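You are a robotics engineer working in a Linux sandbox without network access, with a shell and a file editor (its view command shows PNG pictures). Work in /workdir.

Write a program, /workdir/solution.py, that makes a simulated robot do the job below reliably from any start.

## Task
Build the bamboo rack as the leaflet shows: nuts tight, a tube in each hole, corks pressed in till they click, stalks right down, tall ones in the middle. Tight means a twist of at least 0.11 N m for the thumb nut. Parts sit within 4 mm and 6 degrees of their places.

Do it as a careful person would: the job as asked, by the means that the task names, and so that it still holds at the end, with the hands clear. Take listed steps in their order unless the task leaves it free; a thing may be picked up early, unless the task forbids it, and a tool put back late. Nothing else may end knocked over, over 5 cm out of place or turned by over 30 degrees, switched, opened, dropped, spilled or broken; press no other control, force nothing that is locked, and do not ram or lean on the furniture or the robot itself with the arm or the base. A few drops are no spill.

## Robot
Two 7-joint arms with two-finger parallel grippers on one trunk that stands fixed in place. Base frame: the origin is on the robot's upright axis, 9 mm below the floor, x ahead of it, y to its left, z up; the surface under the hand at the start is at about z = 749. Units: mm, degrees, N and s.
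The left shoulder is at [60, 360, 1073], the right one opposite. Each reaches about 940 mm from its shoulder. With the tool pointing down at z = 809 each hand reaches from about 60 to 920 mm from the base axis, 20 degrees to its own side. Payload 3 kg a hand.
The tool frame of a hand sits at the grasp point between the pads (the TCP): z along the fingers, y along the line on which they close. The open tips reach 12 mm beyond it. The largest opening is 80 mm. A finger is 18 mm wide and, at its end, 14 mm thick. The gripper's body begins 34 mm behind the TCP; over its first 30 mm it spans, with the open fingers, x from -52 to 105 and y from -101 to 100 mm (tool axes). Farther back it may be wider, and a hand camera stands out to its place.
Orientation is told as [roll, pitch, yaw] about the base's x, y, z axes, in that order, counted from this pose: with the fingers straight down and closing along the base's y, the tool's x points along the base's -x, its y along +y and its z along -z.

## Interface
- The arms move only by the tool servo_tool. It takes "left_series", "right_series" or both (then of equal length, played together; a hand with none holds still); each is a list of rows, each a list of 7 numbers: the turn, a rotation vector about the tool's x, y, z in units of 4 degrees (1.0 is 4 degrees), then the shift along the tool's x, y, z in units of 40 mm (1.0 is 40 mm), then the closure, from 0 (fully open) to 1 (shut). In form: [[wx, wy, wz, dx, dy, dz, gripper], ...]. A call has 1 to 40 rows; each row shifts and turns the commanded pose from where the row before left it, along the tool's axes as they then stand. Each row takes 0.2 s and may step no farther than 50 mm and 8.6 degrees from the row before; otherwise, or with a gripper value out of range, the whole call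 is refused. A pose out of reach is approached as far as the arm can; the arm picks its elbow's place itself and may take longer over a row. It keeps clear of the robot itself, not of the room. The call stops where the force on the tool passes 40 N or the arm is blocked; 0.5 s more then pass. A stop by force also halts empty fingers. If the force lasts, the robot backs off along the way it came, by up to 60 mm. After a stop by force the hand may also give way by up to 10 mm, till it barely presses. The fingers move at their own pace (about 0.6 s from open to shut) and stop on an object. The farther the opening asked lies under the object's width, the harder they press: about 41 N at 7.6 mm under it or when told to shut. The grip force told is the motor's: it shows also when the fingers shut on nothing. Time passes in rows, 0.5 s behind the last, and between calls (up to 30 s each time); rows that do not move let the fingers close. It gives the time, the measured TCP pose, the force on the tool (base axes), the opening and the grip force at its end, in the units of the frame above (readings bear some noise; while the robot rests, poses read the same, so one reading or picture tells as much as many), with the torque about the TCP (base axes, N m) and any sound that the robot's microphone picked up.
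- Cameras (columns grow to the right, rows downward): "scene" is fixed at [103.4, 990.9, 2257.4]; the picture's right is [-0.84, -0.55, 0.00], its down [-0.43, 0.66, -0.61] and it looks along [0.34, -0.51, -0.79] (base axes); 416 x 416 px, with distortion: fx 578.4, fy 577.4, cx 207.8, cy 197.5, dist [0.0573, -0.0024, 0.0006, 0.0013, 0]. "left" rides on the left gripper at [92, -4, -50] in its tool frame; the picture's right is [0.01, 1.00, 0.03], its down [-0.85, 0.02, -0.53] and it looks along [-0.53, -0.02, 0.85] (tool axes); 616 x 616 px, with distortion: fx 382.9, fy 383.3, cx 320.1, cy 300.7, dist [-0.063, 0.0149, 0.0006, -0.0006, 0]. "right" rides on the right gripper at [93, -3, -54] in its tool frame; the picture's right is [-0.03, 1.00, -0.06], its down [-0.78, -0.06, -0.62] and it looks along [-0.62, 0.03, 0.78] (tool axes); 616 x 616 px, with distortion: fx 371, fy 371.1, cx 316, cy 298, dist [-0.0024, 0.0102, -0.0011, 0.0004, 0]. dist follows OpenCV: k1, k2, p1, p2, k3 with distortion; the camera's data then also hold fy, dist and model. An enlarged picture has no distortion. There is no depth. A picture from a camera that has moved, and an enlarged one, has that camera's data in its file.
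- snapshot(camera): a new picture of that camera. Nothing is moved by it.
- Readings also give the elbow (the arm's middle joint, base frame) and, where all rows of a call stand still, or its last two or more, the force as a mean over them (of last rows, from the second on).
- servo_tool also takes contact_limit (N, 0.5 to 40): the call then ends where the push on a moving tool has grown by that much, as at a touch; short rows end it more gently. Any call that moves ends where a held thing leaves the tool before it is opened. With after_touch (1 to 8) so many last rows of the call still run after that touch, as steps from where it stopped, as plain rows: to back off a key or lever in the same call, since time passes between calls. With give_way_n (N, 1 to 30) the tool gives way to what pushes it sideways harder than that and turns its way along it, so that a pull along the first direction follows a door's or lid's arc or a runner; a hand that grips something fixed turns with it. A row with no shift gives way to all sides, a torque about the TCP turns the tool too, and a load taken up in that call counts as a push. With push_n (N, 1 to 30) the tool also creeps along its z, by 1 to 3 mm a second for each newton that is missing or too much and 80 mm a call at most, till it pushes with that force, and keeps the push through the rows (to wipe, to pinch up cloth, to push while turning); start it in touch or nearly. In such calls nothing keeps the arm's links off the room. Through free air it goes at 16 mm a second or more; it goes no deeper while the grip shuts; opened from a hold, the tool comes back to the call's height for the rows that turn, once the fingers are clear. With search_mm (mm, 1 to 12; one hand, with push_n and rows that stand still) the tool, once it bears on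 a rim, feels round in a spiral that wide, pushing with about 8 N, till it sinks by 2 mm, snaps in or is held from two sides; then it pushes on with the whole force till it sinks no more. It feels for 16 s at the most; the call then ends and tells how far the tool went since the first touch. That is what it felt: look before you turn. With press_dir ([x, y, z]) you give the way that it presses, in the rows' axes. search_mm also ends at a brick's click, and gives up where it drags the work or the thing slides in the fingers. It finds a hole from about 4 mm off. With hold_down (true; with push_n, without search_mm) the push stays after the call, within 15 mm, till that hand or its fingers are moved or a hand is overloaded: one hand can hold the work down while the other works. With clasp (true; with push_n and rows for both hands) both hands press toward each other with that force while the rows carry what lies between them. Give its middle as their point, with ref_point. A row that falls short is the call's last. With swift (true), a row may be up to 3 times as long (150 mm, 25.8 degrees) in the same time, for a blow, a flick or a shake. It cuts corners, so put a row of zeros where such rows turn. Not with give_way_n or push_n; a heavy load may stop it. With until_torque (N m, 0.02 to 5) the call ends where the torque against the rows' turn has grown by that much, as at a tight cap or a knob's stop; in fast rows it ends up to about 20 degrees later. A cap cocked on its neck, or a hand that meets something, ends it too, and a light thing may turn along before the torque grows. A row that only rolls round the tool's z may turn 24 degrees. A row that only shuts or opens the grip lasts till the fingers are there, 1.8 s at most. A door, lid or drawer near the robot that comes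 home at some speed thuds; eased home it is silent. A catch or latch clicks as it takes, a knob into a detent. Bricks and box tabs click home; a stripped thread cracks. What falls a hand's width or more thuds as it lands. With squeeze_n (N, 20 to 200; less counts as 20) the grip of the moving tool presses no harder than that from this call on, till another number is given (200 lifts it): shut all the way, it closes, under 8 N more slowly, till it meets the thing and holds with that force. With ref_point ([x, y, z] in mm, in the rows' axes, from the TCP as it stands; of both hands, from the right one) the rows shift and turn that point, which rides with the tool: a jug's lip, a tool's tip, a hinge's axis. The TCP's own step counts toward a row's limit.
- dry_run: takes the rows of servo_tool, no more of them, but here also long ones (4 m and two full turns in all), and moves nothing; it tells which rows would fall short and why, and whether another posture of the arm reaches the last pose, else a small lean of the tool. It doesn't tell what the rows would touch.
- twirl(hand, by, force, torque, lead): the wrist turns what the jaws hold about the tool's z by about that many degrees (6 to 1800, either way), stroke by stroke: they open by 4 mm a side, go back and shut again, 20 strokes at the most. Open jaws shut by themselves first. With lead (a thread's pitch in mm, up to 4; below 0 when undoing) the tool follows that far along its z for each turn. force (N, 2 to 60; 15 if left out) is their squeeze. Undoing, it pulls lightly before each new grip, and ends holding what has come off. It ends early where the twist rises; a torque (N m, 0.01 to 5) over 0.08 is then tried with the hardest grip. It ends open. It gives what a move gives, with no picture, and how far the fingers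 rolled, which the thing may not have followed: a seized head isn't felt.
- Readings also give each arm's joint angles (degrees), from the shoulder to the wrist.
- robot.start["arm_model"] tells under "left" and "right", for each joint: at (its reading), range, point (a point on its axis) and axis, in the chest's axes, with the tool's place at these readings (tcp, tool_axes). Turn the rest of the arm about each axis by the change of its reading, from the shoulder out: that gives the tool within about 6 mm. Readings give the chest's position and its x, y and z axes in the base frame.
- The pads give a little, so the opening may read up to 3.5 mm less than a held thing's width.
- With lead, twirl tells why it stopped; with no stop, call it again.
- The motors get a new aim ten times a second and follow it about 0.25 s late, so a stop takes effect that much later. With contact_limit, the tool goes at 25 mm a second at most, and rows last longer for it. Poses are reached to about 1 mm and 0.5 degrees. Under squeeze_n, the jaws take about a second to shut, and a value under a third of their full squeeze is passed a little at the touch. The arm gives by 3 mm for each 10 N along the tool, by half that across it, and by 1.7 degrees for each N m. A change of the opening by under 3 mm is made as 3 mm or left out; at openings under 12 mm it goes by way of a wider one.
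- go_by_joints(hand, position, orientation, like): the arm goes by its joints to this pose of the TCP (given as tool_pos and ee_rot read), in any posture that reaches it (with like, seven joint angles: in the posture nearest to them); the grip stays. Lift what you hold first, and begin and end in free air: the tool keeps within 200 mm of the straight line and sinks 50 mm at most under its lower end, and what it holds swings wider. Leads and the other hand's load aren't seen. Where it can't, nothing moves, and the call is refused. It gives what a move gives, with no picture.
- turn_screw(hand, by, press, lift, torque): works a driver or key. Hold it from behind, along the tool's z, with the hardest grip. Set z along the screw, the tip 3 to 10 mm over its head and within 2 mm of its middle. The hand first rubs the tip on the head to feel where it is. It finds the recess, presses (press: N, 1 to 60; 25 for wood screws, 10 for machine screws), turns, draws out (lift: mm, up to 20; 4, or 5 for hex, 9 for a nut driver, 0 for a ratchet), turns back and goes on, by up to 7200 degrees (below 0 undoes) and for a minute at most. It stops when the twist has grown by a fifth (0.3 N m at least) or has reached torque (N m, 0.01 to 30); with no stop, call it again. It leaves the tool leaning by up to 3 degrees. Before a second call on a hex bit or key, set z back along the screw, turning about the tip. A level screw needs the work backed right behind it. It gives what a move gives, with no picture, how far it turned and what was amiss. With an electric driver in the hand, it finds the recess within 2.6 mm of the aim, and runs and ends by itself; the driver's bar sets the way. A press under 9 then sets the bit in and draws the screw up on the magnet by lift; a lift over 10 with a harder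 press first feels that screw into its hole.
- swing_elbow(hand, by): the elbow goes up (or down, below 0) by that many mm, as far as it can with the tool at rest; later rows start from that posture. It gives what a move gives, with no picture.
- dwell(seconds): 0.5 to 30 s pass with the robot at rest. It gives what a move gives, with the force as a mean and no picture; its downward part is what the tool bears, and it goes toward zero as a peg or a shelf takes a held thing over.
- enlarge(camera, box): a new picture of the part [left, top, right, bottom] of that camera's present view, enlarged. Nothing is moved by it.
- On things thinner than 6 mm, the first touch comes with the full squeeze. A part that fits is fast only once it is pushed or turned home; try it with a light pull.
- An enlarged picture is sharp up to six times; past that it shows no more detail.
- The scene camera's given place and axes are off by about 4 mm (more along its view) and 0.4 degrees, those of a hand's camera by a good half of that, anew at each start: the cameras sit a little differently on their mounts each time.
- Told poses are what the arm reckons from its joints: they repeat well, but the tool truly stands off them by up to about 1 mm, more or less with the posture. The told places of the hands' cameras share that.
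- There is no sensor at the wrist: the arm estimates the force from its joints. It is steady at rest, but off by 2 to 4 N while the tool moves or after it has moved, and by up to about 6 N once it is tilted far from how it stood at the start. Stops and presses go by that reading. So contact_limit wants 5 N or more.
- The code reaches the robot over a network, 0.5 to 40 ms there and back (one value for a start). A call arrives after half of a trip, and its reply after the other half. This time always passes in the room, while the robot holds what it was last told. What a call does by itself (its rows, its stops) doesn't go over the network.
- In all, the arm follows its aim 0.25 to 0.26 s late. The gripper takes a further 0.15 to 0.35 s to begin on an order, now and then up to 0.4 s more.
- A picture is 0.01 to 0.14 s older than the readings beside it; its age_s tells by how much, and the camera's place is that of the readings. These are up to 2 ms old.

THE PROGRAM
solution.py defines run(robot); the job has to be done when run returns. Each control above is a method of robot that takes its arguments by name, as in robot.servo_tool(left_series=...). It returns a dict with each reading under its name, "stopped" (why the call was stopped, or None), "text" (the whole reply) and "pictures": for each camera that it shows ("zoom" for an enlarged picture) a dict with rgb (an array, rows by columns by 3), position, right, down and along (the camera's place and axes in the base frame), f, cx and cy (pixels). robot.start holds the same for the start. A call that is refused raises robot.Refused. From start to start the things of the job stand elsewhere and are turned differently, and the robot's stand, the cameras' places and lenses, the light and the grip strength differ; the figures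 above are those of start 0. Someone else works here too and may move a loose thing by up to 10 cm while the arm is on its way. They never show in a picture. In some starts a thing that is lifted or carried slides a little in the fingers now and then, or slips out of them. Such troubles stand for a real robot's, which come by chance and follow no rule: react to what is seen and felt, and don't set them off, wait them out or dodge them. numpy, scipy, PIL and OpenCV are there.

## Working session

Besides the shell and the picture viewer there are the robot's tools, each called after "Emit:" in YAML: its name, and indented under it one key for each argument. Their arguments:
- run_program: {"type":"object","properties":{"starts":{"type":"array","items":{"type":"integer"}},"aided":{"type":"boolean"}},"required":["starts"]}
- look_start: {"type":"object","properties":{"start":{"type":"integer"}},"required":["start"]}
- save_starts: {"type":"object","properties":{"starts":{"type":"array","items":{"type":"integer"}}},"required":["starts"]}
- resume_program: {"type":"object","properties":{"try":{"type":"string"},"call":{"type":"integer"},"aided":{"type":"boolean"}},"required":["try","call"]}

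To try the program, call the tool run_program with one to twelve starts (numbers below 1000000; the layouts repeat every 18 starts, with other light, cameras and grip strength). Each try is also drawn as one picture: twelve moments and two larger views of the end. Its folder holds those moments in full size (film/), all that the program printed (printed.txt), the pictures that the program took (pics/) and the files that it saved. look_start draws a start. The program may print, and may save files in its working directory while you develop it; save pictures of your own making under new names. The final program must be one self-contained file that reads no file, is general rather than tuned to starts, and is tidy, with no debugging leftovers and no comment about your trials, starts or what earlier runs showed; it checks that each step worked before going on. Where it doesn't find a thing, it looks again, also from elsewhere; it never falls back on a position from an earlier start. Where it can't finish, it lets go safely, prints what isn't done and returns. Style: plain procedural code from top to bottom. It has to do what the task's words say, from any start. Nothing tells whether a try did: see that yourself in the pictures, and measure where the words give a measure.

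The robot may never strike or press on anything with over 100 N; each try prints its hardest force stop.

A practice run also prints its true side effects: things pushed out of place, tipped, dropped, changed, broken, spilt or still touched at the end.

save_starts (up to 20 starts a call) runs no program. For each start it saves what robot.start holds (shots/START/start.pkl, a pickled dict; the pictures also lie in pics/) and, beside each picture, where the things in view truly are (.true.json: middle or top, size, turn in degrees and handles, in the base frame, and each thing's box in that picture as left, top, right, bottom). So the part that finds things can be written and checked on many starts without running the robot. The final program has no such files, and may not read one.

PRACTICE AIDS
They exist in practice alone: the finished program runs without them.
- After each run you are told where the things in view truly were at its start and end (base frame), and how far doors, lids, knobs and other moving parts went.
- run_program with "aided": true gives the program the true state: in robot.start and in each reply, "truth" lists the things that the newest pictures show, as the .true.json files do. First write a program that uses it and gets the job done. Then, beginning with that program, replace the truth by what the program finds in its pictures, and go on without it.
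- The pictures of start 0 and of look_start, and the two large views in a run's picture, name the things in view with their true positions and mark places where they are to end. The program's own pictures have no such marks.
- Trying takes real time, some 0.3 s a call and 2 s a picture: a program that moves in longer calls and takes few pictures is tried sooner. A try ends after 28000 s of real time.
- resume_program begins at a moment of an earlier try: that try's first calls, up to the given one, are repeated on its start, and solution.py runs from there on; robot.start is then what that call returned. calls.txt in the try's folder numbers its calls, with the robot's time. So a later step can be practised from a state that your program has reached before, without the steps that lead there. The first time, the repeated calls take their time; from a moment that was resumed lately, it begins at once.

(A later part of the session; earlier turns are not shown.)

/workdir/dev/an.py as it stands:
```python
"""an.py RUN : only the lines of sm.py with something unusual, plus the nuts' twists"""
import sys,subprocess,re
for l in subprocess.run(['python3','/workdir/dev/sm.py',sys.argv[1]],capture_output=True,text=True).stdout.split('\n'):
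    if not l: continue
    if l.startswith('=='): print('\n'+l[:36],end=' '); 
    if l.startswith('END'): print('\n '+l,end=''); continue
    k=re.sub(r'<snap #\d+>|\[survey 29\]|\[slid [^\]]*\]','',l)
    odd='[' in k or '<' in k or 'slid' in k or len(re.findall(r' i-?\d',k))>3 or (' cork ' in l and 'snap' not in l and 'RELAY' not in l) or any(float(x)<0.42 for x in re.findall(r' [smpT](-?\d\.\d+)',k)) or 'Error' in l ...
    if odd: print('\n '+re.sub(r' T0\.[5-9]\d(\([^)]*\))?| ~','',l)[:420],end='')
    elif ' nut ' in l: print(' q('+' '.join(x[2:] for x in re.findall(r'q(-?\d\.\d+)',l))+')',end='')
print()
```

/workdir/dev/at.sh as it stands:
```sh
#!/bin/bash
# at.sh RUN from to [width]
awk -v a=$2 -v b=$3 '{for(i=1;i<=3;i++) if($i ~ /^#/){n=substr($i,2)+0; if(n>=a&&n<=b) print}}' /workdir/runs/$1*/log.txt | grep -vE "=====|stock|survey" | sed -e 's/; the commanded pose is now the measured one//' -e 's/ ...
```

Emit:
run_program:
  starts: [118,119,120,121,122,123,124,125,126,127,128,129]

```text
start 118: the program ran to its end; ended at 2329 s after 1211 calls; force stops 1, the hardest at 87 N; side effects: ps cork1 on the floor; picture: runs/049_start118/film.png
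truly, at the start (base frame, mm): rack base middle [703.0, -41.0, 783.0], turned -139.0 degrees; brass sleeve middle [605.0, 371.0, 763.0], turned -162.0 degrees; brass sleeve middle [872.0, 125.0, 763.0], turned 173.0 degrees; tube rail middle [712.0, 238.0, 761.0], turned -103.0 degrees; glass tube middle [854.0, 358.0, 786.0], turned 94.0 degrees; glass tube middle [885.0, 272.0, 786.0], turned -60.0 degrees; glass tube middle [787.0, 191.0, 794.0], turned 141.0 degrees; glass tube middle [796.0, 104.0, 794.0], turned -148.0 degrees; short bamboo stalk middle [737.0, -274.0, 832.0], turned -139.0 degrees; tall bamboo stalk middle [739.0, -408.0, 847.0], turned -145.0 degrees; tall bamboo stalk middle [721.0, -494.0, 754.0], turned -56.0 degrees; short bamboo stalk middle [745.0, -351.0, 832.0], turned -64.0 degrees; thumb nut middle [550.0, -221.0, 746.0], turned 54.0 degrees; thumb nut middle [585.0, -356.0, 753.0], turned 54.0 degrees; cork middle [676.0, -285.0, 757.0], turned 75.0 degrees; cork middle [633.0, -354.0, 757.0], turned 74.0 degrees
truly, at the end (base frame, mm): rack base middle [611.0, -62.0, 771.0], turned -133.0 degrees; brass sleeve middle [685.0, 17.0, 772.0], turned -93.0 degrees; brass sleeve middle [537.0, -141.0, 771.0], turned 3.0 degrees; tube rail middle [592.0, -44.0, 763.0], turned 47.0 degrees; glass tube middle [584.0, -71.0, 767.0], turned 33.0 degrees; glass tube middle [552.0, -105.0, 765.0], turned 51.0 degrees; glass tube middle [618.0, -35.0, 767.0], turned -136.0 degrees; glass tube middle [626.0, 18.0, 761.0], turned -93.0 degrees; short bamboo stalk middle [738.0, -274.0, 832.0], turned -139.0 degrees; tall bamboo stalk middle [739.0, -408.0, 847.0], turned -145.0 degrees; tall bamboo stalk middle [724.0, -497.0, 754.0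], turned -55.0 degrees; short bamboo stalk middle [745.0, -351.0, 832.0], turned -64.0 degrees; thumb nut middle [659.0, 42.0, 760.0], turned -165.0 degrees; cork middle [584.0, -3.0, 755.0], turned 15.0 degrees; cork middle [586.0, 44.0, 754.0], turned -127.0 degrees; cork middle [550.0, -39.0, 756.0], turned 147.0 degrees
Trying again: the rack is nowhere to be seen
Trying again: the rack is nowhere to be seen
Trying again: the rack is nowhere to be seen
Trying again: the rack is nowhere to be seen
Trying again: the rack is nowhere to be seen
Trying again: the rack is nowhere to be seen
Trying again: the rack is nowhere to be seen
Trying again: the rack is nowhere to be seen
Trying again: the rack is nowhere to be seen
Trying again: the rack is nowhere to be seen
Trying again: the rack is nowhere to be seen
Trying again: the rack is nowhere to be seen
Trying again: the rack is nowhere to be seen
Trying again: the rack is nowhere to be seen
Trying again: the rack is nowhere to be seen
Not done: 1 x cork not in its place; 2 x short stalk not in its place; 2 x tall stalk not in its place

start 119: the program ran to its end; ended at 1443 s after 686 calls; force stops 0; side effects: none; picture: runs/049_start119/film.png
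truly, at the start (base frame, mm): rack base middle [770.0, 41.0, 785.0], turned 33.0 degrees; brass sleeve middle [589.0, 306.0, 763.0], turned -115.0 degrees; brass sleeve middle [819.0, 256.0, 771.0], turned 164.0 degrees; tube rail middle [725.0, 304.0, 761.0], turned 104.0 degrees; glass tube middle [821.0, 438.0, 796.0], turned 68.0 degrees; glass tube middle [855.0, 353.0, 796.0], turned -62.0 degrees; glass tube middle [886.0, 290.0, 796.0], turned 59.0 degrees; glass tube middle [894.0, 228.0, 796.0], turned -176.0 degrees; short bamboo stalk middle [835.0, -145.0, 755.0], turned -55.0 degrees; tall bamboo stalk middle [848.0, -234.0, 853.0], turned 34.0 degrees; tall bamboo stalk middle [864.0, -400.0, 754.0], turned 26.0 degrees; short bamboo stalk middle [868.0, -287.0, 836.0], turned -95.0 degrees; thumb nut middle [684.0, -180.0, 753.0], turned -104.0 degrees; thumb nut middle [672.0, -258.0, 753.0], turned -57.0 degrees; cork middle [728.0, -133.0, 757.0], turned -63.0 degrees; cork middle [710.0, -271.0, 757.0], turned 26.0 degrees
truly, at the end (base frame, mm): rack base middle [693.0, 13.0, 785.0], turned 51.0 degrees; brass sleeve middle [766.0, 102.0, 785.0], turned -130.0 degrees; brass sleeve middle [620.0, -77.0, 785.0], turned 115.0 degrees; tube rail middle [693.0, 12.0, 814.0], turned -129.0 degrees; glass tube middle [741.0, 71.0, 800.0], turned 67.0 degrees; glass tube middle [710.0, 32.0, 800.0], turned -57.0 degrees; glass tube middle [677.0, -8.0, 800.0], turned 66.0 degrees; glass tube middle [644.0, -48.0, 800.0], turned 103.0 degrees; short bamboo stalk middle [643.0, -48.0, 845.0], turned -118.0 degrees; tall bamboo stalk middle [710.0, 32.0, 862.0], turned 74.0 degrees; tall bamboo stalk middle [677.0, -8.0, 862.0], turned 83.0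 degrees; short bamboo stalk middle [741.0, 72.0, 845.0], turned -65.0 degrees; thumb nut middle [766.0, 102.0, 825.0], turned -27.0 degrees; thumb nut middle [620.0, -77.0, 825.0], turned 63.0 degrees; cork middle [644.0, -48.0, 851.0], turned -38.0 degrees; cork middle [741.0, 71.0, 851.0], turned 52.0 degrees
Trying again: the nut is not where it was
Trying again: the tall stalk would not go in
Trying again: the tall stalk would not go in
Trying again: the tall stalk would not go in
Trying again: the tall stalk would not go in
The rack is built.

start 120: the program ran to its end; ended at 1368 s after 591 calls; force stops 0; side effects: none; picture: runs/049_start120/film.png
truly, at the start (base frame, mm): rack base middle [698.0, -84.0, 779.0], turned 14.0 degrees; brass sleeve middle [861.0, 158.0, 757.0], turned -50.0 degrees; brass sleeve middle [832.0, 301.0, 765.0], turned 21.0 degrees; tube rail middle [700.0, 252.0, 755.0], turned 89.0 degrees; glass tube middle [776.0, 369.0, 790.0], turned 107.0 degrees; glass tube middle [814.0, 237.0, 790.0], turned 23.0 degrees; glass tube middle [774.0, 210.0, 790.0], turned 42.0 degrees; glass tube middle [774.0, 113.0, 790.0], turned 3.0 degrees; short bamboo stalk middle [795.0, -214.0, 831.0], turned 87.0 degrees; tall bamboo stalk middle [812.0, -260.0, 848.0], turned -98.0 degrees; tall bamboo stalk middle [866.0, -435.0, 748.0], turned -24.0 degrees; short bamboo stalk middle [799.0, -341.0, 831.0], turned -144.0 degrees; thumb nut middle [616.0, -291.0, 747.0], turned -50.0 degrees; thumb nut middle [634.0, -405.0, 747.0], turned 93.0 degrees; cork middle [705.0, -241.0, 751.0], turned 66.0 degrees; cork middle [699.0, -314.0, 751.0], turned -23.0 degrees
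truly, at the end (base frame, mm): rack base middle [651.0, -74.0, 779.0], turned 73.0 degrees; brass sleeve middle [616.0, -186.0, 779.0], turned -92.0 degrees; brass sleeve middle [685.0, 37.0, 779.0], turned 81.0 degrees; tube rail middle [651.0, -75.0, 809.0], turned 73.0 degrees; glass tube middle [657.0, -48.0, 794.0], turned 58.0 degrees; glass tube middle [674.0, -1.0, 794.0], turned -30.0 degrees; glass tube middle [642.0, -98.0, 794.0], turned -9.0 degrees; glass tube middle [628.0, -150.0, 794.0], turned -36.0 degrees; short bamboo stalk middle [627.0, -150.0, 840.0], turned 147.0 degrees; tall bamboo stalk middle [658.0, -49.0, 857.0], turned -30.0 degrees; tall bamboo stalk middle [643.0, -98.0, 857.0], turned -170.0 degrees; short bamboo stalk middle [673.0, 0.0, 840.0], turned -103.0 degrees; thumb nut middle [685.0, 38.0, 820.0], turned -123.0 degrees; thumb nut middle [617.0, -185.0, 820.0], turned 36.0 degrees; cork middle [658.0, -48.0, 846.0], turned 107.0 degrees; cork middle [674.0, -1.0, 846.0], turned 8.0 degrees
Trying again: the cork is not where it was
The rack is built.

start 121: the program ran to its end; ended at 1332 s after 579 calls; force stops 0; side effects: none; picture: runs/049_start121/film.png
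truly, at the start (base frame, mm): rack base middle [754.0, -42.0, 778.0], turned -58.0 degrees; brass sleeve middle [695.0, 401.0, 765.0], turned -18.0 degrees; brass sleeve middle [639.0, 384.0, 765.0], turned -58.0 degrees; tube rail middle [729.0, 305.0, 755.0], turned -100.0 degrees; glass tube middle [877.0, 384.0, 789.0], turned -32.0 degrees; glass tube middle [818.0, 320.0, 789.0], turned 140.0 degrees; glass tube middle [808.0, 262.0, 789.0], turned -68.0 degrees; glass tube middle [761.0, 184.0, 789.0], turned 170.0 degrees; short bamboo stalk middle [777.0, -206.0, 748.0], turned -103.0 degrees; tall bamboo stalk middle [821.0, -314.0, 749.0], turned -129.0 degrees; tall bamboo stalk middle [800.0, -465.0, 747.0], turned 129.0 degrees; short bamboo stalk middle [751.0, -404.0, 749.0], turned -1.0 degrees; thumb nut middle [594.0, -244.0, 748.0], turned 95.0 degrees; thumb nut middle [598.0, -347.0, 748.0], turned 112.0 degrees; cork middle [654.0, -295.0, 751.0], turned 13.0 degrees; cork middle [716.0, -320.0, 751.0], turned -71.0 degrees
truly, at the end (base frame, mm): rack base middle [632.0, -16.0, 778.0], turned -100.0 degrees; brass sleeve middle [613.0, -125.0, 778.0], turned -75.0 degrees; brass sleeve middle [651.0, 93.0, 778.0], turned -94.0 degrees; tube rail middle [632.0, -16.0, 806.0], turned -100.0 degrees; glass tube middle [619.0, -90.0, 793.0], turned -88.0 degrees; glass tube middle [629.0, -41.0, 793.0], turned 91.0 degrees; glass tube middle [636.0, 8.0, 793.0], turned -85.0 degrees; glass tube middle [644.0, 56.0, 793.0], turned 123.0 degrees; short bamboo stalk middle [644.0, 56.0, 836.0], turned 148.0 degrees; tall bamboo stalk middle [637.0, 8.0, 853.0], turned 59.0 degrees; tall bamboo stalk middle [629.0, -41.0, 853.0], turned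 -152.0 degrees; short bamboo stalk middle [620.0, -89.0, 836.0], turned -107.0 degrees; thumb nut middle [613.0, -126.0, 817.0], turned -45.0 degrees; thumb nut middle [651.0, 93.0, 817.0], turned 11.0 degrees; cork middle [644.0, 56.0, 842.0], turned 47.0 degrees; cork middle [619.0, -90.0, 842.0], turned -38.0 degrees
The rack is built.

start 122: the program ran to its end; ended at 1553 s after 663 calls; force stops 0; side effects: none; picture: runs/049_start122/film.png
truly, at the start (base frame, mm): rack base middle [665.0, 19.0, 782.0], turned 145.0 degrees; brass sleeve middle [821.0, 210.0, 761.0], turned -77.0 degrees; brass sleeve middle [604.0, 170.0, 769.0], turned 85.0 degrees; tube rail middle [661.0, 290.0, 759.0], turned -88.0 degrees; glass tube middle [800.0, 456.0, 785.0], turned -144.0 degrees; glass tube middle [789.0, 341.0, 793.0], turned -16.0 degrees; glass tube middle [748.0, 264.0, 793.0], turned -151.0 degrees; glass tube middle [751.0, 204.0, 793.0], turned -178.0 degrees; short bamboo stalk middle [815.0, -181.0, 832.0], turned -67.0 degrees; tall bamboo stalk middle [860.0, -230.0, 756.0], turned -172.0 degrees; tall bamboo stalk middle [891.0, -367.0, 752.0], turned 112.0 degrees; short bamboo stalk middle [834.0, -273.0, 832.0], turned 4.0 degrees; thumb nut middle [619.0, -205.0, 751.0], turned 24.0 degrees; thumb nut middle [697.0, -335.0, 751.0], turned -2.0 degrees; cork middle [759.0, -138.0, 748.0], turned 93.0 degrees; cork middle [752.0, -244.0, 755.0], turned 68.0 degrees
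truly, at the end (base frame, mm): rack base middle [656.0, 0.0, 782.0], turned 99.0 degrees; brass sleeve middle [674.0, -111.0, 782.0], turned -122.0 degrees; tube rail middle [655.0, -1.0, 810.0], turned -81.0 degrees; glass tube middle [668.0, -75.0, 797.0], turned 165.0 degrees; glass tube middle [659.0, -26.0, 797.0], turned -42.0 degrees; glass tube middle [651.0, 24.0, 797.0], turned -171.0 degrees; glass tube middle [643.0, 72.0, 797.0], turned 174.0 degrees; short bamboo stalk middle [668.0, -75.0, 841.0], turned -27.0 degrees; tall bamboo stalk middle [659.0, -26.0, 857.0], turned 84.0 degrees; tall bamboo stalk middle [652.0, 24.0, 857.0], turned 122.0 degrees; short bamboo stalk middle [643.0, 72.0, 841.0], turned -80.0 degrees; thumb nut middle [639.0, 110.0, 821.0], turned 178.0 degrees; thumb nut middle [673.0, -110.0, 821.0], turned 143.0 degrees; cork middle [659.0, -26.0, 846.0], turned -152.0 degrees; cork middle [651.0, 24.0, 846.0], turned 118.0 degrees; cork middle [668.0, -75.0, 846.0], turned 71.0 degrees
Trying again: the cork would not go in
Trying again: the cork would not go in
Trying again: the cork would not go in
The rack is built.

start 123: the program ran to its end; ended at 1549 s after 629 calls; force stops 0; side effects: none; picture: runs/049_start123/film.png
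truly, at the start (base frame, mm): rack base middle [752.0, 315.0, 782.0], turned 15.0 degrees; brass sleeve middle [496.0, 670.0, 769.0], turned 94.0 degrees; brass sleeve middle [532.0, 599.0, 769.0], turned -101.0 degrees; tube rail middle [629.0, 578.0, 759.0], turned 102.0 degrees; glass tube middle [663.0, 691.0, 793.0], turned -113.0 degrees; glass tube middle [752.0, 663.0, 793.0], turned -179.0 degrees; glass tube middle [678.0, 585.0, 793.0], turned -125.0 degrees; glass tube middle [801.0, 566.0, 785.0], turned 132.0 degrees; short bamboo stalk middle [804.0, 92.0, 752.0], turned 127.0 degrees; tall bamboo stalk middle [848.0, 33.0, 849.0], turned -129.0 degrees; tall bamboo stalk middle [888.0, -155.0, 752.0], turned 4.0 degrees; short bamboo stalk middle [852.0, -52.0, 833.0], turned -24.0 degrees; thumb nut middle [666.0, 32.0, 751.0], turned 97.0 degrees; thumb nut middle [675.0, -40.0, 751.0], turned 145.0 degrees; cork middle [743.0, 105.0, 747.0], turned 88.0 degrees; cork middle [727.0, -2.0, 755.0], turned -13.0 degrees
truly, at the end (base frame, mm): rack base middle [707.0, 323.0, 782.0], turned 39.0 degrees; brass sleeve middle [619.0, 253.0, 782.0], turned 39.0 degrees; tube rail middle [707.0, 324.0, 811.0], turned 38.0 degrees; glass tube middle [725.0, 339.0, 797.0], turned -154.0 degrees; glass tube middle [687.0, 308.0, 797.0], turned 161.0 degrees; glass tube middle [766.0, 370.0, 797.0], turned -147.0 degrees; glass tube middle [648.0, 277.0, 797.0], turned 112.0 degrees; short bamboo stalk middle [648.0, 277.0, 841.0], turned 86.0 degrees; tall bamboo stalk middle [725.0, 340.0, 858.0], turned 171.0 degrees; tall bamboo stalk middle [686.0, 308.0, 858.0], turned 152.0 degrees; short bamboo stalk middle [767.0, 371.0, 841.0], turned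 -94.0 degrees; thumb nut middle [795.0, 393.0, 821.0], turned 88.0 degrees; thumb nut middle [619.0, 253.0, 821.0], turned 139.0 degrees; cork middle [766.0, 370.0, 847.0], turned 113.0 degrees; cork middle [725.0, 339.0, 847.0], turned 22.0 degrees; cork middle [648.0, 277.0, 847.0], turned 146.0 degrees
Trying again: the nut is not where it was
The rack is built.

start 124: the program ran to its end; ended at 1506 s after 646 calls; force stops 0; side effects: none; picture: runs/049_start124/film.png
truly, at the start (base frame, mm): rack base middle [684.0, 112.0, 787.0], turned 27.0 degrees; brass sleeve middle [784.0, 271.0, 766.0], turned -80.0 degrees; brass sleeve middle [718.0, 560.0, 773.0], turned 54.0 degrees; tube rail middle [683.0, 436.0, 763.0], turned -79.0 degrees; glass tube middle [811.0, 522.0, 798.0], turned -90.0 degrees; glass tube middle [884.0, 388.0, 776.0], turned 130.0 degrees; glass tube middle [775.0, 424.0, 798.0], turned 24.0 degrees; glass tube middle [853.0, 302.0, 790.0], turned 122.0 degrees; short bamboo stalk middle [766.0, -66.0, 756.0], turned 165.0 degrees; tall bamboo stalk middle [786.0, -164.0, 854.0], turned -63.0 degrees; tall bamboo stalk middle [797.0, -328.0, 754.0], turned 114.0 degrees; short bamboo stalk middle [782.0, -246.0, 838.0], turned 113.0 degrees; thumb nut middle [604.0, -128.0, 755.0], turned 37.0 degrees; thumb nut middle [568.0, -208.0, 748.0], turned -86.0 degrees; cork middle [641.0, -82.0, 759.0], turned -111.0 degrees; cork middle [742.0, -225.0, 759.0], turned 36.0 degrees
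truly, at the end (base frame, mm): rack base middle [684.0, 111.0, 787.0], turned 27.0 degrees; brass sleeve middle [583.0, 59.0, 787.0], turned -97.0 degrees; tube rail middle [684.0, 110.0, 816.0], turned 27.0 degrees; glass tube middle [705.0, 122.0, 802.0], turned -138.0 degrees; glass tube middle [617.0, 76.0, 802.0], turned -174.0 degrees; glass tube middle [750.0, 145.0, 802.0], turned 8.0 degrees; glass tube middle [661.0, 99.0, 802.0], turned 102.0 degrees; short bamboo stalk middle [617.0, 75.0, 846.0], turned -172.0 degrees; tall bamboo stalk middle [705.0, 121.0, 863.0], turned -63.0 degrees; tall bamboo stalk middle [660.0, 99.0, 863.0], turned -176.0 degrees; short bamboo stalk middle [751.0, 144.0, 846.0], turned 112.0 degrees; thumb nut middle [786.0, 162.0, 826.0], turned -24.0 degrees; thumb nut middle [583.0, 59.0, 826.0], turned -158.0 degrees; cork middle [750.0, 145.0, 852.0], turned -88.0 degrees; cork middle [617.0, 76.0, 852.0], turned 61.0 degrees; cork middle [705.0, 122.0, 852.0], turned -116.0 degrees
Trying again: the nut is not where it was
Trying again: the cork would not go in
Trying again: the cork would not go in
Trying again: the cork would not go in
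The rack is built.

start 125: the program ran to its end; ended at 1481 s after 639 calls; force stops 0; side effects: none; picture: runs/049_start125/film.png
truly, at the start (base frame, mm): rack base middle [759.0, 17.0, 790.0], turned 16.0 degrees; brass sleeve middle [795.0, 460.0, 777.0], turned -60.0 degrees; brass sleeve middle [769.0, 202.0, 769.0], turned -158.0 degrees; tube rail middle [662.0, 331.0, 766.0], turned -107.0 degrees; glass tube middle [726.0, 463.0, 801.0], turned -30.0 degrees; glass tube middle [840.0, 346.0, 793.0], turned 36.0 degrees; glass tube middle [726.0, 268.0, 801.0], turned -172.0 degrees; glass tube middle [820.0, 203.0, 793.0], turned 2.0 degrees; short bamboo stalk middle [798.0, -136.0, 759.0], turned -167.0 degrees; tall bamboo stalk middle [833.0, -217.0, 858.0], turned 35.0 degrees; tall bamboo stalk middle [885.0, -366.0, 761.0], turned -96.0 degrees; short bamboo stalk middle [863.0, -308.0, 842.0], turned -23.0 degrees; thumb nut middle [635.0, -173.0, 758.0], turned 78.0 degrees; thumb nut middle [715.0, -281.0, 758.0], turned 33.0 degrees; cork middle [743.0, -177.0, 762.0], turned 81.0 degrees; cork middle [771.0, -235.0, 762.0], turned -174.0 degrees
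truly, at the end (base frame, mm): rack base middle [654.0, 14.0, 790.0], turned 104.0 degrees; brass sleeve middle [681.0, -98.0, 790.0], turned 33.0 degrees; tube rail middle [655.0, 15.0, 819.0], turned 104.0 degrees; glass tube middle [648.0, 40.0, 805.0], turned -75.0 degrees; glass tube middle [661.0, -10.0, 805.0], turned -1.0 degrees; glass tube middle [635.0, 88.0, 805.0], turned 164.0 degrees; glass tube middle [673.0, -59.0, 805.0], turned -18.0 degrees; short bamboo stalk middle [673.0, -59.0, 850.0], turned 168.0 degrees; tall bamboo stalk middle [648.0, 40.0, 867.0], turned 75.0 degrees; tall bamboo stalk middle [662.0, -10.0, 867.0], turned -162.0 degrees; short bamboo stalk middle [636.0, 88.0, 850.0], turned -105.0 degrees; thumb nut middle [682.0, -98.0, 830.0], turned -39.0 degrees; thumb nut middle [627.0, 126.0, 830.0], turned 28.0 degrees; cork middle [648.0, 40.0, 856.0], turned 117.0 degrees; cork middle [661.0, -10.0, 856.0], turned -137.0 degrees; cork middle [636.0, 88.0, 856.0], turned -63.0 degrees
Trying again: the nut slipped out
The rack is built.

start 126: the program ran to its end; ended at 2258 s after 1018 calls; force stops 0; side effects: none; picture: runs/049_start126/film.png
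truly, at the start (base frame, mm): rack base middle [686.0, 72.0, 795.0], turned -23.0 degrees; brass sleeve middle [567.0, 345.0, 774.0], turned 100.0 degrees; brass sleeve middle [654.0, 415.0, 782.0], turned 37.0 degrees; tube rail middle [719.0, 314.0, 771.0], turned 80.0 degrees; glass tube middle [783.0, 453.0, 806.0], turned 14.0 degrees; glass tube middle [862.0, 408.0, 806.0], turned -32.0 degrees; glass tube middle [846.0, 302.0, 806.0], turned 81.0 degrees; glass tube middle [759.0, 270.0, 806.0], turned 90.0 degrees; short bamboo stalk middle [793.0, -134.0, 764.0], turned -43.0 degrees; tall bamboo stalk middle [653.0, -131.0, 764.0], turned 40.0 degrees; tall bamboo stalk middle [792.0, -384.0, 764.0], turned 69.0 degrees; short bamboo stalk middle [796.0, -276.0, 847.0], turned 99.0 degrees; thumb nut middle [618.0, -114.0, 756.0], turned -15.0 degrees; thumb nut middle [645.0, -285.0, 763.0], turned -169.0 degrees; cork middle [698.0, -149.0, 767.0], turned -20.0 degrees; cork middle [669.0, -249.0, 767.0], turned 90.0 degrees
truly, at the end (base frame, mm): rack base middle [651.0, 38.0, 795.0], turned -67.0 degrees; brass sleeve middle [607.0, 144.0, 795.0], turned 77.0 degrees; brass sleeve middle [696.0, -69.0, 795.0], turned -12.0 degrees; tube rail middle [652.0, 37.0, 825.0], turned -67.0 degrees; glass tube middle [642.0, 60.0, 810.0], turned -23.0 degrees; glass tube middle [681.0, -34.0, 810.0], turned -63.0 degrees; glass tube middle [661.0, 14.0, 810.0], turned 51.0 degrees; glass tube middle [621.0, 108.0, 810.0], turned 77.0 degrees; short bamboo stalk middle [794.0, -134.0, 764.0], turned -43.0 degrees; tall bamboo stalk middle [666.0, -124.0, 764.0], turned 36.0 degrees; tall bamboo stalk middle [792.0, -384.0, 764.0], turned 69.0 degrees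; short bamboo stalk middle [796.0, -276.0, 847.0], turned 99.0 degrees; thumb nut middle [696.0, -69.0, 835.0], turned -129.0 degrees; thumb nut middle [606.0, 144.0, 835.0], turned 13.0 degrees; cork middle [709.0, -141.0, 767.0], turned -34.0 degrees; cork middle [642.0, 60.0, 861.0], turned 138.0 degrees
Trying again: the cork is not where it was
Trying again: no cork can be taken
Trying again: no cork can be taken
Trying again: no cork can be taken
Trying again: no cork can be taken
Trying again: no cork can be taken
Trying again: no cork can be taken
Trying again: no cork can be taken
Trying again: no cork can be taken
Trying again: no cork can be taken
Not done: 1 x cork not in its place; 2 x short stalk not in its place; 2 x tall stalk not in its place

start 127: the program ran to its end; ended at 1429 s after 604 calls; force stops 0; side effects: none; picture: runs/049_start127/film.png
truly, at the start (base frame, mm): rack base middle [726.0, 21.0, 794.0], turned -17.0 degrees; brass sleeve middle [731.0, 337.0, 781.0], turned -82.0 degrees; brass sleeve middle [606.0, 292.0, 781.0], turned -79.0 degrees; tube rail middle [687.0, 350.0, 770.0], turned -96.0 degrees; glass tube middle [761.0, 460.0, 805.0], turned 20.0 degrees; glass tube middle [753.0, 410.0, 805.0], turned 3.0 degrees; glass tube middle [852.0, 338.0, 797.0], turned -73.0 degrees; glass tube middle [741.0, 298.0, 805.0], turned 40.0 degrees; short bamboo stalk middle [801.0, -130.0, 760.0], turned 81.0 degrees; tall bamboo stalk middle [781.0, -248.0, 862.0], turned 90.0 degrees; tall bamboo stalk middle [832.0, -376.0, 763.0], turned -41.0 degrees; short bamboo stalk middle [792.0, -325.0, 846.0], turned 165.0 degrees; thumb nut middle [616.0, -136.0, 762.0], turned 158.0 degrees;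 thumb nut middle [609.0, -279.0, 762.0], turned -38.0 degrees; cork middle [683.0, -139.0, 766.0], turned 47.0 degrees; cork middle [695.0, -235.0, 766.0], turned 130.0 degrees
truly, at the end (base frame, mm): rack base middle [665.0, 46.0, 794.0], turned -59.0 degrees; brass sleeve middle [724.0, -53.0, 794.0], turned 177.0 degrees; tube rail middle [666.0, 46.0, 823.0], turned 121.0 degrees; glass tube middle [652.0, 67.0, 809.0], turned -43.0 degrees; glass tube middle [679.0, 24.0, 809.0], turned -28.0 degrees; glass tube middle [705.0, -20.0, 809.0], turned -106.0 degrees; glass tube middle [626.0, 112.0, 809.0], turned 22.0 degrees; short bamboo stalk middle [705.0, -19.0, 855.0], turned 155.0 degrees; tall bamboo stalk middle [651.0, 67.0, 871.0], turned 120.0 degrees; tall bamboo stalk middle [680.0, 23.0, 871.0], turned 157.0 degrees; short bamboo stalk middle [626.0, 111.0, 855.0], turned 75.0 degrees; thumb nut middle [724.0, -53.0, 834.0], turned 2.0 degrees; thumb nut middle [606.0, 145.0, 834.0], turned 174.0 degrees; cork middle [679.0, 24.0, 860.0], turned 94.0 degrees; cork middle [652.0, 67.0, 860.0], turned -179.0 degrees; cork middle [626.0, 112.0, 860.0], turned -40.0 degrees
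Trying again: the nut slid in the fingers
The rack is built.

start 128: the program ran to its end; ended at 1570 s after 675 calls; force stops 0; side effects: none; picture: runs/049_start128/film.png
truly, at the start (base frame, mm): rack base middle [732.0, -4.0, 789.0], turned -134.0 degrees; brass sleeve middle [693.0, 196.0, 775.0], turned 107.0 degrees; brass sleeve middle [786.0, 385.0, 775.0], turned -28.0 degrees; tube rail middle [812.0, 274.0, 765.0], turned -105.0 degrees; glass tube middle [931.0, 437.0, 756.0], turned 166.0 degrees; glass tube middle [960.0, 319.0, 800.0], turned 46.0 degrees; glass tube middle [890.0, 221.0, 800.0], turned -30.0 degrees; glass tube middle [837.0, 159.0, 800.0], turned 106.0 degrees; short bamboo stalk middle [768.0, -240.0, 841.0], turned -109.0 degrees; tall bamboo stalk middle [672.0, -221.0, 757.0], turned 39.0 degrees; tall bamboo stalk middle [711.0, -463.0, 758.0], turned -161.0 degrees; short bamboo stalk middle [745.0, -408.0, 841.0], turned -13.0 degrees; thumb nut middle [594.0, -285.0, 757.0], turned 38.0 degrees; thumb nut middle [534.0, -331.0, 749.0], turned -17.0 degrees; cork middle [727.0, -257.0, 761.0], turned 168.0 degrees; cork middle [661.0, -274.0, 761.0], turned 68.0 degrees
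truly, at the end (base frame, mm): rack base middle [659.0, 9.0, 789.0], turned -75.0 degrees; brass sleeve middle [630.0, 120.0, 789.0], turned 94.0 degrees; brass sleeve middle [690.0, -103.0, 789.0], turned -62.0 degrees; tube rail middle [660.0, 8.0, 818.0], turned 105.0 degrees; glass tube middle [680.0, -66.0, 804.0], turned 178.0 degrees; glass tube middle [666.0, -18.0, 804.0], turned 110.0 degrees; glass tube middle [652.0, 33.0, 804.0], turned -54.0 degrees; glass tube middle [639.0, 83.0, 804.0], turned 91.0 degrees; short bamboo stalk middle [679.0, -66.0, 849.0], turned -78.0 degrees; tall bamboo stalk middle [652.0, 33.0, 866.0], turned 70.0 degrees; tall bamboo stalk middle [666.0, -17.0, 866.0], turned -153.0 degrees; short bamboo stalk middle [638.0, 83.0, 849.0], turned -107.0 degrees; thumb nut middle [690.0, -103.0, 829.0], turned 146.0 degrees; thumb nut middle [629.0, 120.0, 829.0], turned 124.0 degrees; cork middle [680.0, -66.0, 855.0], turned 30.0 degrees; cork middle [652.0, 33.0, 855.0], turned 117.0 degrees
Trying again: no tube can be taken
The rack is built.

start 129: the program ran to its end; ended at 1443 s after 635 calls; force stops 0; side effects: none; picture: runs/049_start129/film.png
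truly, at the start (base frame, mm): rack base middle [650.0, 34.0, 791.0], turned 57.0 degrees; brass sleeve middle [864.0, 223.0, 771.0], turned -62.0 degrees; brass sleeve middle [816.0, 333.0, 779.0], turned -172.0 degrees; tube rail middle [685.0, 382.0, 769.0], turned 91.0 degrees; glass tube middle [754.0, 498.0, 802.0], turned 140.0 degrees; glass tube middle [831.0, 425.0, 795.0], turned 128.0 degrees; glass tube middle [818.0, 369.0, 802.0], turned -151.0 degrees; glass tube middle [779.0, 233.0, 795.0], turned -76.0 degrees; short bamboo stalk middle [783.0, -115.0, 840.0], turned -135.0 degrees; tall bamboo stalk middle [818.0, -241.0, 856.0], turned -165.0 degrees; tall bamboo stalk middle [819.0, -361.0, 763.0], turned -104.0 degrees; short bamboo stalk middle [780.0, -200.0, 840.0], turned -1.0 degrees; thumb nut middle [584.0, -123.0, 754.0], turned -97.0 degrees; thumb nut middle [610.0, -237.0, 762.0], turned 56.0 degrees; cork middle [663.0, -140.0, 765.0], turned 168.0 degrees; cork middle [711.0, -176.0, 765.0], turned -152.0 degrees
truly, at the end (base frame, mm): rack base middle [615.0, 14.0, 791.0], turned 71.0 degrees; brass sleeve middle [578.0, -89.0, 792.0], turned -93.0 degrees; tube rail middle [614.0, 13.0, 819.0], turned 70.0 degrees; glass tube middle [639.0, 81.0, 806.0], turned 55.0 degrees; glass tube middle [589.0, -56.0, 806.0], turned 56.0 degrees; glass tube middle [605.0, -10.0, 806.0], turned 123.0 degrees; glass tube middle [623.0, 36.0, 806.0], turned -128.0 degrees; short bamboo stalk middle [639.0, 81.0, 849.0], turned 165.0 degrees; tall bamboo stalk middle [623.0, 36.0, 864.0], turned -146.0 degrees; tall bamboo stalk middle [606.0, -9.0, 864.0], turned -128.0 degrees; short bamboo stalk middle [589.0, -56.0, 849.0],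 turned 39.0 degrees; thumb nut middle [578.0, -89.0, 829.0], turned 0.0 degrees; thumb nut middle [651.0, 117.0, 829.0], turned 63.0 degrees; cork middle [623.0, 36.0, 854.0], turned 77.0 degrees; cork middle [605.0, -10.0, 854.0], turned -141.0 degrees; cork middle [589.0, -56.0, 854.0], turned -174.0 degrees
The rack is built.
```

```bash
cd /workdir/dev; python3 an.py 049 2>&1 | cut -c1-220 | head -120
```

```text
== 049_start118 [survey 29] s0.93 [s  q(06 12 23 11 09 15) q(12 23 19)
 #473 cork R l-15 h23 s0.88 m0.48/0.72/0.54 [FORCE 87 #489] i2.7#489 <thud, thud #490> p0.04/-0.2 [rack 0.52 <[615.8 #541] p0.16/-2.7 [stock 5] 
 #579 cork L l-110 h4 RELAY s0.52 [rack 0.36 <[613.7 #631] [SETBACK the rack is nowhere to be seen #631] [rack 0.35 <[616.4 #673] [SETBACK the rack is nowhere to be seen #673] [rack 0.36 <[613.6 #713] [SETBACK the rack i
 END real 2558 sim 2329
== 049_start119 [survey 29] s0.88 [s  q(13 10 19 27)
 #194 nut R l-15 h16 s0.08(7,6) [SETBACK the nut is not where it was #197] [rack 0.86 <[695.7 #237] p0.09/-1.2 [stock 13] 
 #237 nut R l-15 h16 s0.82 m0.41/0.73/0.67 i0.3 p0.79/6.1 p0.54/5.4 tw920 p0.49/3.0 tw910 p0.64/0.2 tw184! p0.59/-0.1 q0.14 q0.15 q0.15 p0.61/0.5 q0.36 
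 #369 tube L l-15 h89 s0.59 m0.57/0.60/0.60 i71.4#382 i6.5#384 i6.5#386 i6.5#388 p0.64/-0.8 
 #549 tall stalk R l90 h124 s0.81 m0.71/0.63/0.78 i103.7#564 [SETBACK the tall stalk would not go in #565] m0.71/0.63/0.78 i104.3#572 [SETBACK the tall stalk would not go in #573] m0.72/0.63/0.78 i104.3#580 [SETBACK the 
 END real 1893 sim 1442
== 049_start120 [survey 29] s0.94 [s  q(13 19 19) q(08 17 20)
 #369 cork R l0 h21 s0.15(0,5) [SETBACK the cork is not where it was #372] [rack 0.75 <[650.8 #414] p0.25/-0.9 p0.26/-0.9 p0.28/-1.7 [stock 7] 
 END real 1839 sim 1368
== 049_start121 [survey 29] s0.87 [s  q(08 14 13 19 19) q(05 06 22 22)
 END real 1806 sim 1332
== 049_start122 [survey 29] s0.92 [s  q(08 18 19) q(13 .06 .09 11 18 15 27)
 #469 cork R l45 h24 s0.89 m0.65/0.61/0.46 i3.8#488 [SETBACK the cork would not go in #489] m0.55/0.62/0.46 m0.72/0.67/0.49 i3.1#507 [SETBACK the cork would not go in #508] m0.56/0.63/0.51 i4.2#520 [SETBACK the cork woul
 END real 2071 sim 1553
== 049_start123 [survey 29] s0.92 [s  q(10 13 17 21)
 #195 nut L l0 h14 s0.15(-8,-3) [SETBACK the nut is not where it was #200] [rack 0.83 <[712.2 #240] p0.18/-2.5 [stock 13]  q(06 26)
 END real 1859 sim 1549
== 049_start124 [survey 29]   q(15 16)
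 #172 nut R l0 h14 s0.08 [SETBACK the nut is not where it was #175] [rack 0.8 <[684.2 #215] p0.19/-2.2 [stock 13]  q(11 17 22)
 #404 cork R l-15 h23 s0.91 m0.73/0.59/0.51 i6.6#428 [SETBACK the cork would not go in #429] m0.56/0.52/0.57 i4.6#441 [SETBACK the cork would not go in #442] m0.62/0.55/0.63 i0.8#456 <snap #463> p0.82/0.5 
 #509 cork R l0 h21 s0.92 m0.44/0.65/0.51 i4.8#525 [SETBACK the cork would not go in #526] m0.54/0.61/0.61 i0.4#538 <snap #544> p0.85/0.7 
 END real 2095 sim 1506
== 049_start125 [survey 29] s0.86 [s 
 #139 nut R l0 h14 s0.74 [): the held thing left the tool; the commanded pose is now the measure #149] [SETBACK the nut slipped out #149] [rack 0.8 <[655.4 #191] p0.08/-2.7 p0.17/-2.7 [stock 14]  q(11 14 30) q(09 18 28)
 END real 1976 sim 1481
== 049_start126 [survey 29] s0.93 [s  q(11 13 13 25) q(13 20 21)
 #403 cork R l-15 h23 s0.29(6,5) [SETBACK the cork is not where it was #406] [rack 0.8 <[651 #446] p0.25/0.0 p0.21/-1.9 [stock 6] 
 #460 cork R l30 h24 s0.92 m0.68/0.62/0.65 i0.7 <snap #487> p0.88/0.1 [SETBACK no cork can be taken #497] [rack 0.8 <[651 #537] p0.21/-2.1 [stock 5] [SETBACK no cork can be taken #577] [rack 0.81 <[651.1 #615] p0.19/-1.0
 END real 3074 sim 2258
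== 049_start127 [survey 29] s0.90 [s  q(09 27)
 #186 nut R l0 h14 s0.72 [SETBACK the nut slid in the fingers #196] [rack 0.82 <[666.1 #236] p0.16/-3.8 [stock 13]  q(15 00 21 17)
 #446 cork R l0 h21 s0.88 m0.41/0.58/0.53 i1.1 <snap #468> p0.83/0.4 
 #473 cork R l-15 h23 s0.88 m0.40/0.62/0.57 i1.4 <snap #496> p0.84/0.1 
 END real 1814 sim 1429
== 049_start128 [survey 29] s0.89 [s  q(10 05 13 25) q(13 21 19)
 #301 tube L l45 h88 s0.68 m0.81/0.66/0.66 i-1.0 p0.87/-1.7 [SETBACK no tube can be taken #328] [rack 0.79 <[659.4 #370] p0.11/-0.5 [stock 9] 
 #523 cork R l45 h24 s0.92 m0.71/0.56/0.55(slid [-0.52, 0.28, -0.81, -1.89, -3.01, -2.03]) m0.49/0.61/0.31 i1.4 p0.83/1.1 p0.77/0.8 <snap #579> 
 END real 2046 sim 1570
== 049_start129 [survey 29] s0.91 [s  q(06 11 19 04 00 09 09 02 16) q(.02 .04 .02 01 .02 01 10 09 08 09 16 15)
 END real 1970 sim 1443
```

View /workdir/runs/049_start118/film.png

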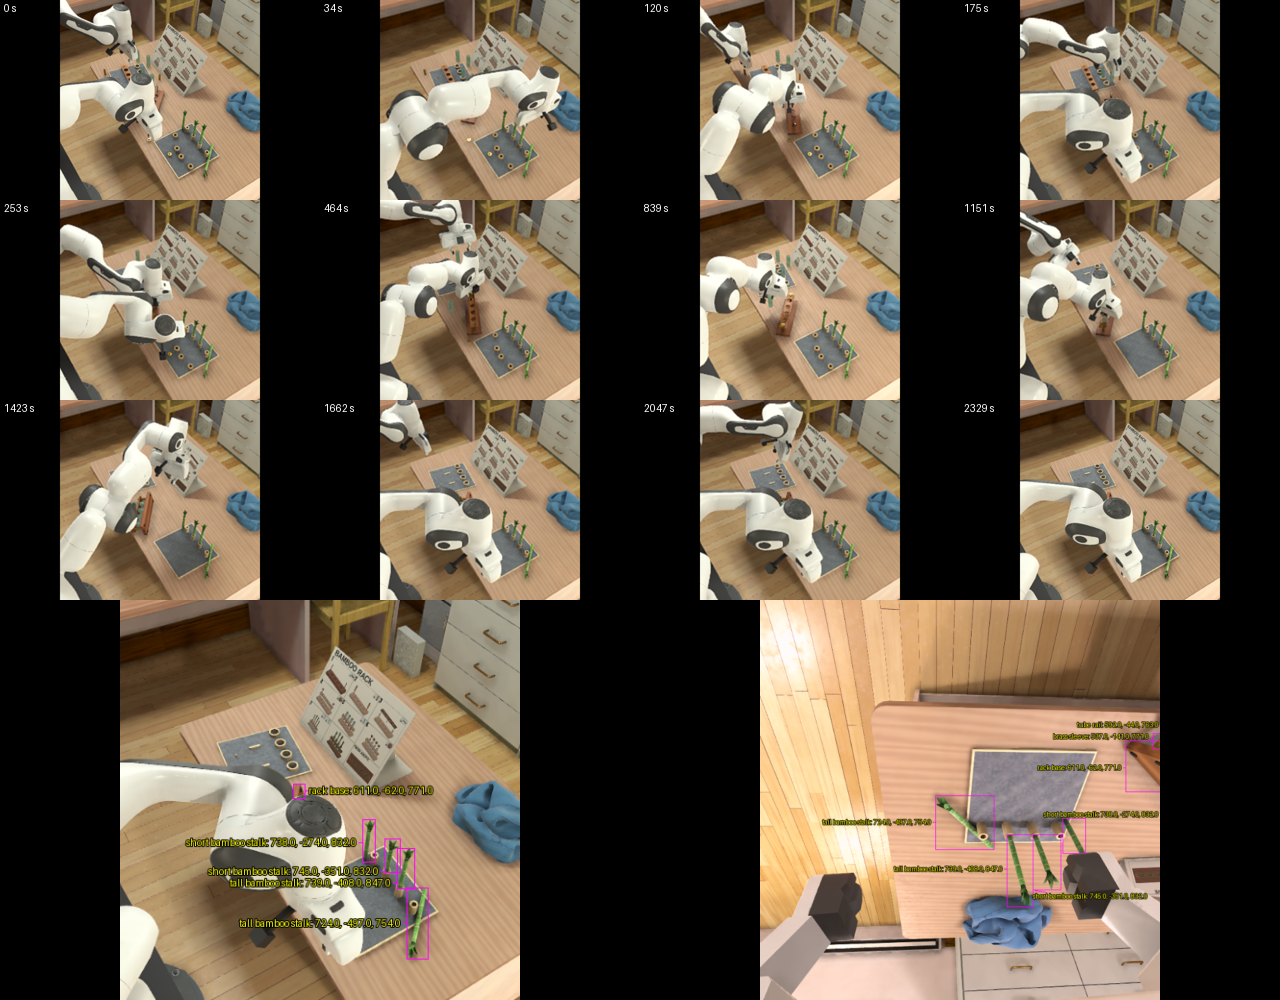

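```bash
cd /workdir/dev; bash at.sh 049_start118 440 496 | cut -c1-330
```

```text
#440  r 12 [[CL 8]] -> [648.2 -72.6 868.4] e[1.1 0.3 3.5] F[-0.5 0.2 8.8] w0.0 
#441  r 2 [] -> [647.8 -72.4 868.4] e[0.7 0.5 5.5] F[-0.1 0 10.5] w0.0 
#442  r 2 [] -> [648.2 -72.2 868.3] e[1.1 0.7 7.4] F[-1.3 -0.5 14.2] w0.0 
#443  r 2 [] -> [648.4 -72.3 868.2] e[1.3 0.6 9.3] F[-4.6 -1.7 18.1] w0.0 
#444  r 2 [] -> [648.3 -72.1 866.8] e[1.2 0.8 9.9] F[-4.1 -3.2 20.8] w0.0 heard: snap
#445  r 4 [] -> [647.7 -72.8 867.3] e[0.6 0.1 1] F[0 0.6 4.5] w0.0 
#446  r 4 [] -> [646.9 -72.8 896.6] e[-0.2 0.1 -0.3] F[-0.3 0.4 0.7] w0.0 
#446 plan cork right lean 0 [0 0 21.5] pick <[624.3 -470.6 768.8] z[0 0 -1] x170> 41.7 6.62 put <[611.3 -106.7 858.6] z[0 0 -1] x-160> 41.7 6.59 True
#447  r 15 [] -> [624.5 -470.3 949.2] e[0.2 0.3 0.4] F[-0.2 1.5 1.5] w0.0 
#448  r 6 [] -> [624 -471.1 823.1] e[-0.3 -0.5 -0.7] F[0 1.3 1.1] w41.8 
#449 sighted cork 0.86 [0.43 0.12 -0.04 0 0 0]
#449 pic 47 pick
#450  r 2 [] -> [624.3 -470.6 804.2] e[-0.5 -0.2 0.4] F[-0.1 0.7 0.9] w41.8 
#451  r 10 [[CL 8]] -> [624.9 -470.7 768.7] e[0.1 -0.3 -0.1] F[0.8 -0.5 0.6] w41.8 
#452  r 2 [[squeeze_n 200]] -> [625 -470.6 768.8] e[0.2 -0.1 0] F[0.4 -0.5 0.8] w25.2 
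#453  r 5 [] -> [624.7 -470.9 816.3] e[-0.3 -0.3 -0.5] F[0.3 -0.4 1.1] w25.2 
#454  r 30 [] -> [610.3 -106.5 916.5] e[-1 0.2 0.2] F[0.8 -0.6 1.4] w25.2 
#455  r 4 [] -> [611.5 -107.3 877.5] e[0.2 -0.6 0.4] F[0 -0.7 1.6] w25.2 
#456 watch left 0 2.79 <[575.7 148.8 978.7] z[0.32 -0.56 -0.76] x120>
#457 registered True 0.75 [0 0]
#457 measured 0.49 [0.53 0.2 -0.66 0.35 -0.02 0] rack 0.66 [0.15 -0.14 0.19 -0.04] host 0.57 [-0.05 0.74 -0.53]
#457 pic 48 align
#457 error [0.63 1.15 -13.4 -0.12 0.19 0]
#458  r 2 [] -> [612.4 -106 870.1] e[0.2 0.1 -0] F[0.5 0.6 1.1] w25.2 
#459  r 9 [[CL 14]] -> [609.9 -104.7 867.6] e[0.1 0 0.6] F[0.5 0.1 0.5] w25.2 
#460  r 2 [[CL 14]] -> [609.8 -104.3 862.6] e[-0 0.4 0.1] F[0.1 -0.4 2.9] w25.2 
#461  r 2 [[CL 14]] -> [607.8 -103.2 862.2] e[0.2 0.2 0.2] F[0.4 -1 1.6] w25.2 
#462  r 16 [[CL 14]] -> [611.5 -106 858.5] e[-0.4 -0 0.2] F[-0.7 1 0.7] w25.2 
#462 inserted [-0.69 0.1 0.91 0 -0 0]
#463  r 2 [] -> [612.4 -105.8 857.6] e[0.6 0.2 1.2] F[-0.6 0.2 4] w25.2 
#464  r 2 [] -> [612.9 -106.1 857.6] e[1.1 -0.1 3.2] F[-0.4 -0.5 6] w25.2 
#465  r 2 [] -> [612.9 -106.4 857.5] e[1.1 -0.4 5.1] F[0 -0.1 9.6] w25.2 
#466  r 2 [] -> [613.3 -106 857.4] e[1.5 -0 7] F[-1.1 -0.4 12.9] w25.2 
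#467  r 2 [] -> [613.9 -105.5 857.2] e[2.1 0.5 8.8] F[-3 -1.5 17.1] w25.2 
#468  r 2 [] -> [614 -106.1 856.1] e[2.2 -0.1 9.7] F[-1.6 -2.3 19.2] w25.2 heard: snap
#469  r 4 [] -> [612.3 -106.3 856] e[0.5 -0.3 0.4] F[0.4 0.9 2] w25.2 
#470  r 2 [] -> [611.8 -106.4 855.1] e[-0.1 -0.3 -0.6] F[0.2 0.5 0.2] w42.3 
#471  r 4 [] -> [611.9 -106.5 910.5] e[-0.2 0.2 0.4] F[0.2 0.4 0.6] w42.3 
#473 registered True 0.65 [-0.5 -0.5]
#473 in place [cork -25 99.4] 0.83 [-0.08 -0 0.48 -0.13 0.37 -0]
#473 pic 49 check
#473 plan cork right lean -15 [-0.83 0 23.4] pick <[675.6 -284.6 770.6] z[0.2 -0.17 -0.97] x140> 41.7 8.73 put <[575.8 -141.3 860.6] z[0.24 0.09 -0.97] x-160> 41.7 6.36 T
#474  r 10 [] -> [664.3 -275.9 898.5] e[-0.4 -0.5 -0.2] F[-0.1 0.6 1.8] w42.3 
#475  r 4 [] -> [664.7 -275.3 823.5] e[0 0.1 -0.2] F[-0.1 0.9 1.7] w42.3 
#476 sighted cork 0.88 [0.65 0.01 -0.02 0 0 0]
#476 pic 50 pick
#477  r 2 [] -> [669.4 -278.6 804.6] e[0.1 0.2 0.3] F[-1.5 0.9 1.6] w42.3 
#478  r 10 [[CL 8]] -> [676 -284.1 770.8] e[-0.2 0.5 0.3] F[0 0.4 1.7] w42.3 
#479  r 2 [[squeeze_n 200]] -> [676.5 -284.3 770.9] e[0.3 0.1 0.3] F[-0.3 0.2 1.2] w25.2 
#480  r 5 [] -> [676.3 -284.3 818.7] e[-0.2 0 -0.2] F[-0.3 0.9 0.7] w25.2 
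#481  r 24 [] -> [576.1 -141.1 893.5] e[0.3 0.2 -0.2] F[0.1 -0.2 0.3] w25.2 
#482  r 4 [] -> [575.7 -140.9 879.1] e[-0.1 0.4 -0.1] F[0.4 0 0.3] w25.2 
#483 watch left 0 3.16 <[575.7 148.8 978.7] z[0.32 -0.56 -0.76] x120>
#484 registered True 0.73 [0.5 1]
#484 measured 0.48 [-0.11 0.32 -0.43 0.41 -0.01 -0.11] rack 0.72 [-0.17 -0.14 0.07 0.11] host 0.54 [-0.14 -0.83 -0.49]
#484 pic 51 align
#484 error [1.91 -0.18 -12.7 0.58 0.22 -0]
#485  r 2 [] -> [577.8 -141.5 872.4] e[0.1 -0.2 0] F[0.7 1.5 0.7] w25.2 
#486  r 9 [[CL 14]] -> [580.6 -139.9 868.9] e[0.1 -0.2 0] F[-0.4 0.2 0.6] w25.2 
#487  r 2 [[CL 14]] -> [580.8 -140 864.9] e[0.3 -0.3 0.5] F[-0.3 0 2.2] w25.2 
#488  r 2 [[CL 14]] -> [582.5 -137.8 864.7] e[-0.2 0.6 0.8] F[-0.7 0.2 2.8] w25.2 
#489  r 16 [[CL 14]] -> [582.7 -137.8 862.5] e[4.7 3.4 1.9] F[-0.8 0.2 1.1] w0.0 st 11: the force on the tool passed its limit at 87 N (the readings are from after the st
#489 inserted [5 3.51 2.72 -0.08 0.14 -0]
#490  r 2 [] -> [582.8 -138.7 859.7] e[0.1 -0.9 -0.8] F[-1.4 0.5 1.5] w0.0 heard: thud, thud
#491  r 2 [] -> [582.9 -139 857.3] e[0.2 -1 -1] F[-1.2 0.6 2] w0.0 
#492  r 2 [] -> [583.1 -138.7 856.7] e[0.3 -0.4 0.7] F[-1.2 0.5 3] w0.0 
#493  r 2 [] -> [583.3 -138.7 856.3] e[0.5 -0.4 2.3] F[-2.3 -0.2 7.7] w0.0 
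#494  r 2 [] -> [583.6 -138.8 855.9] e[0.8 -0.5 3.9] F[-3.6 -0.5 10.4] w0.0 
#495  r 2 [] -> [583.7 -138.9 855.7] e[0.9 -0.6 5.7] F[-5.2 -1.4 14.6] w0.0 
#496  r 2 [] -> [583.6 -138.8 855.5] e[0.8 -0.5 7.5] F[-5.4 -2.8 18.1] w0.0 
```

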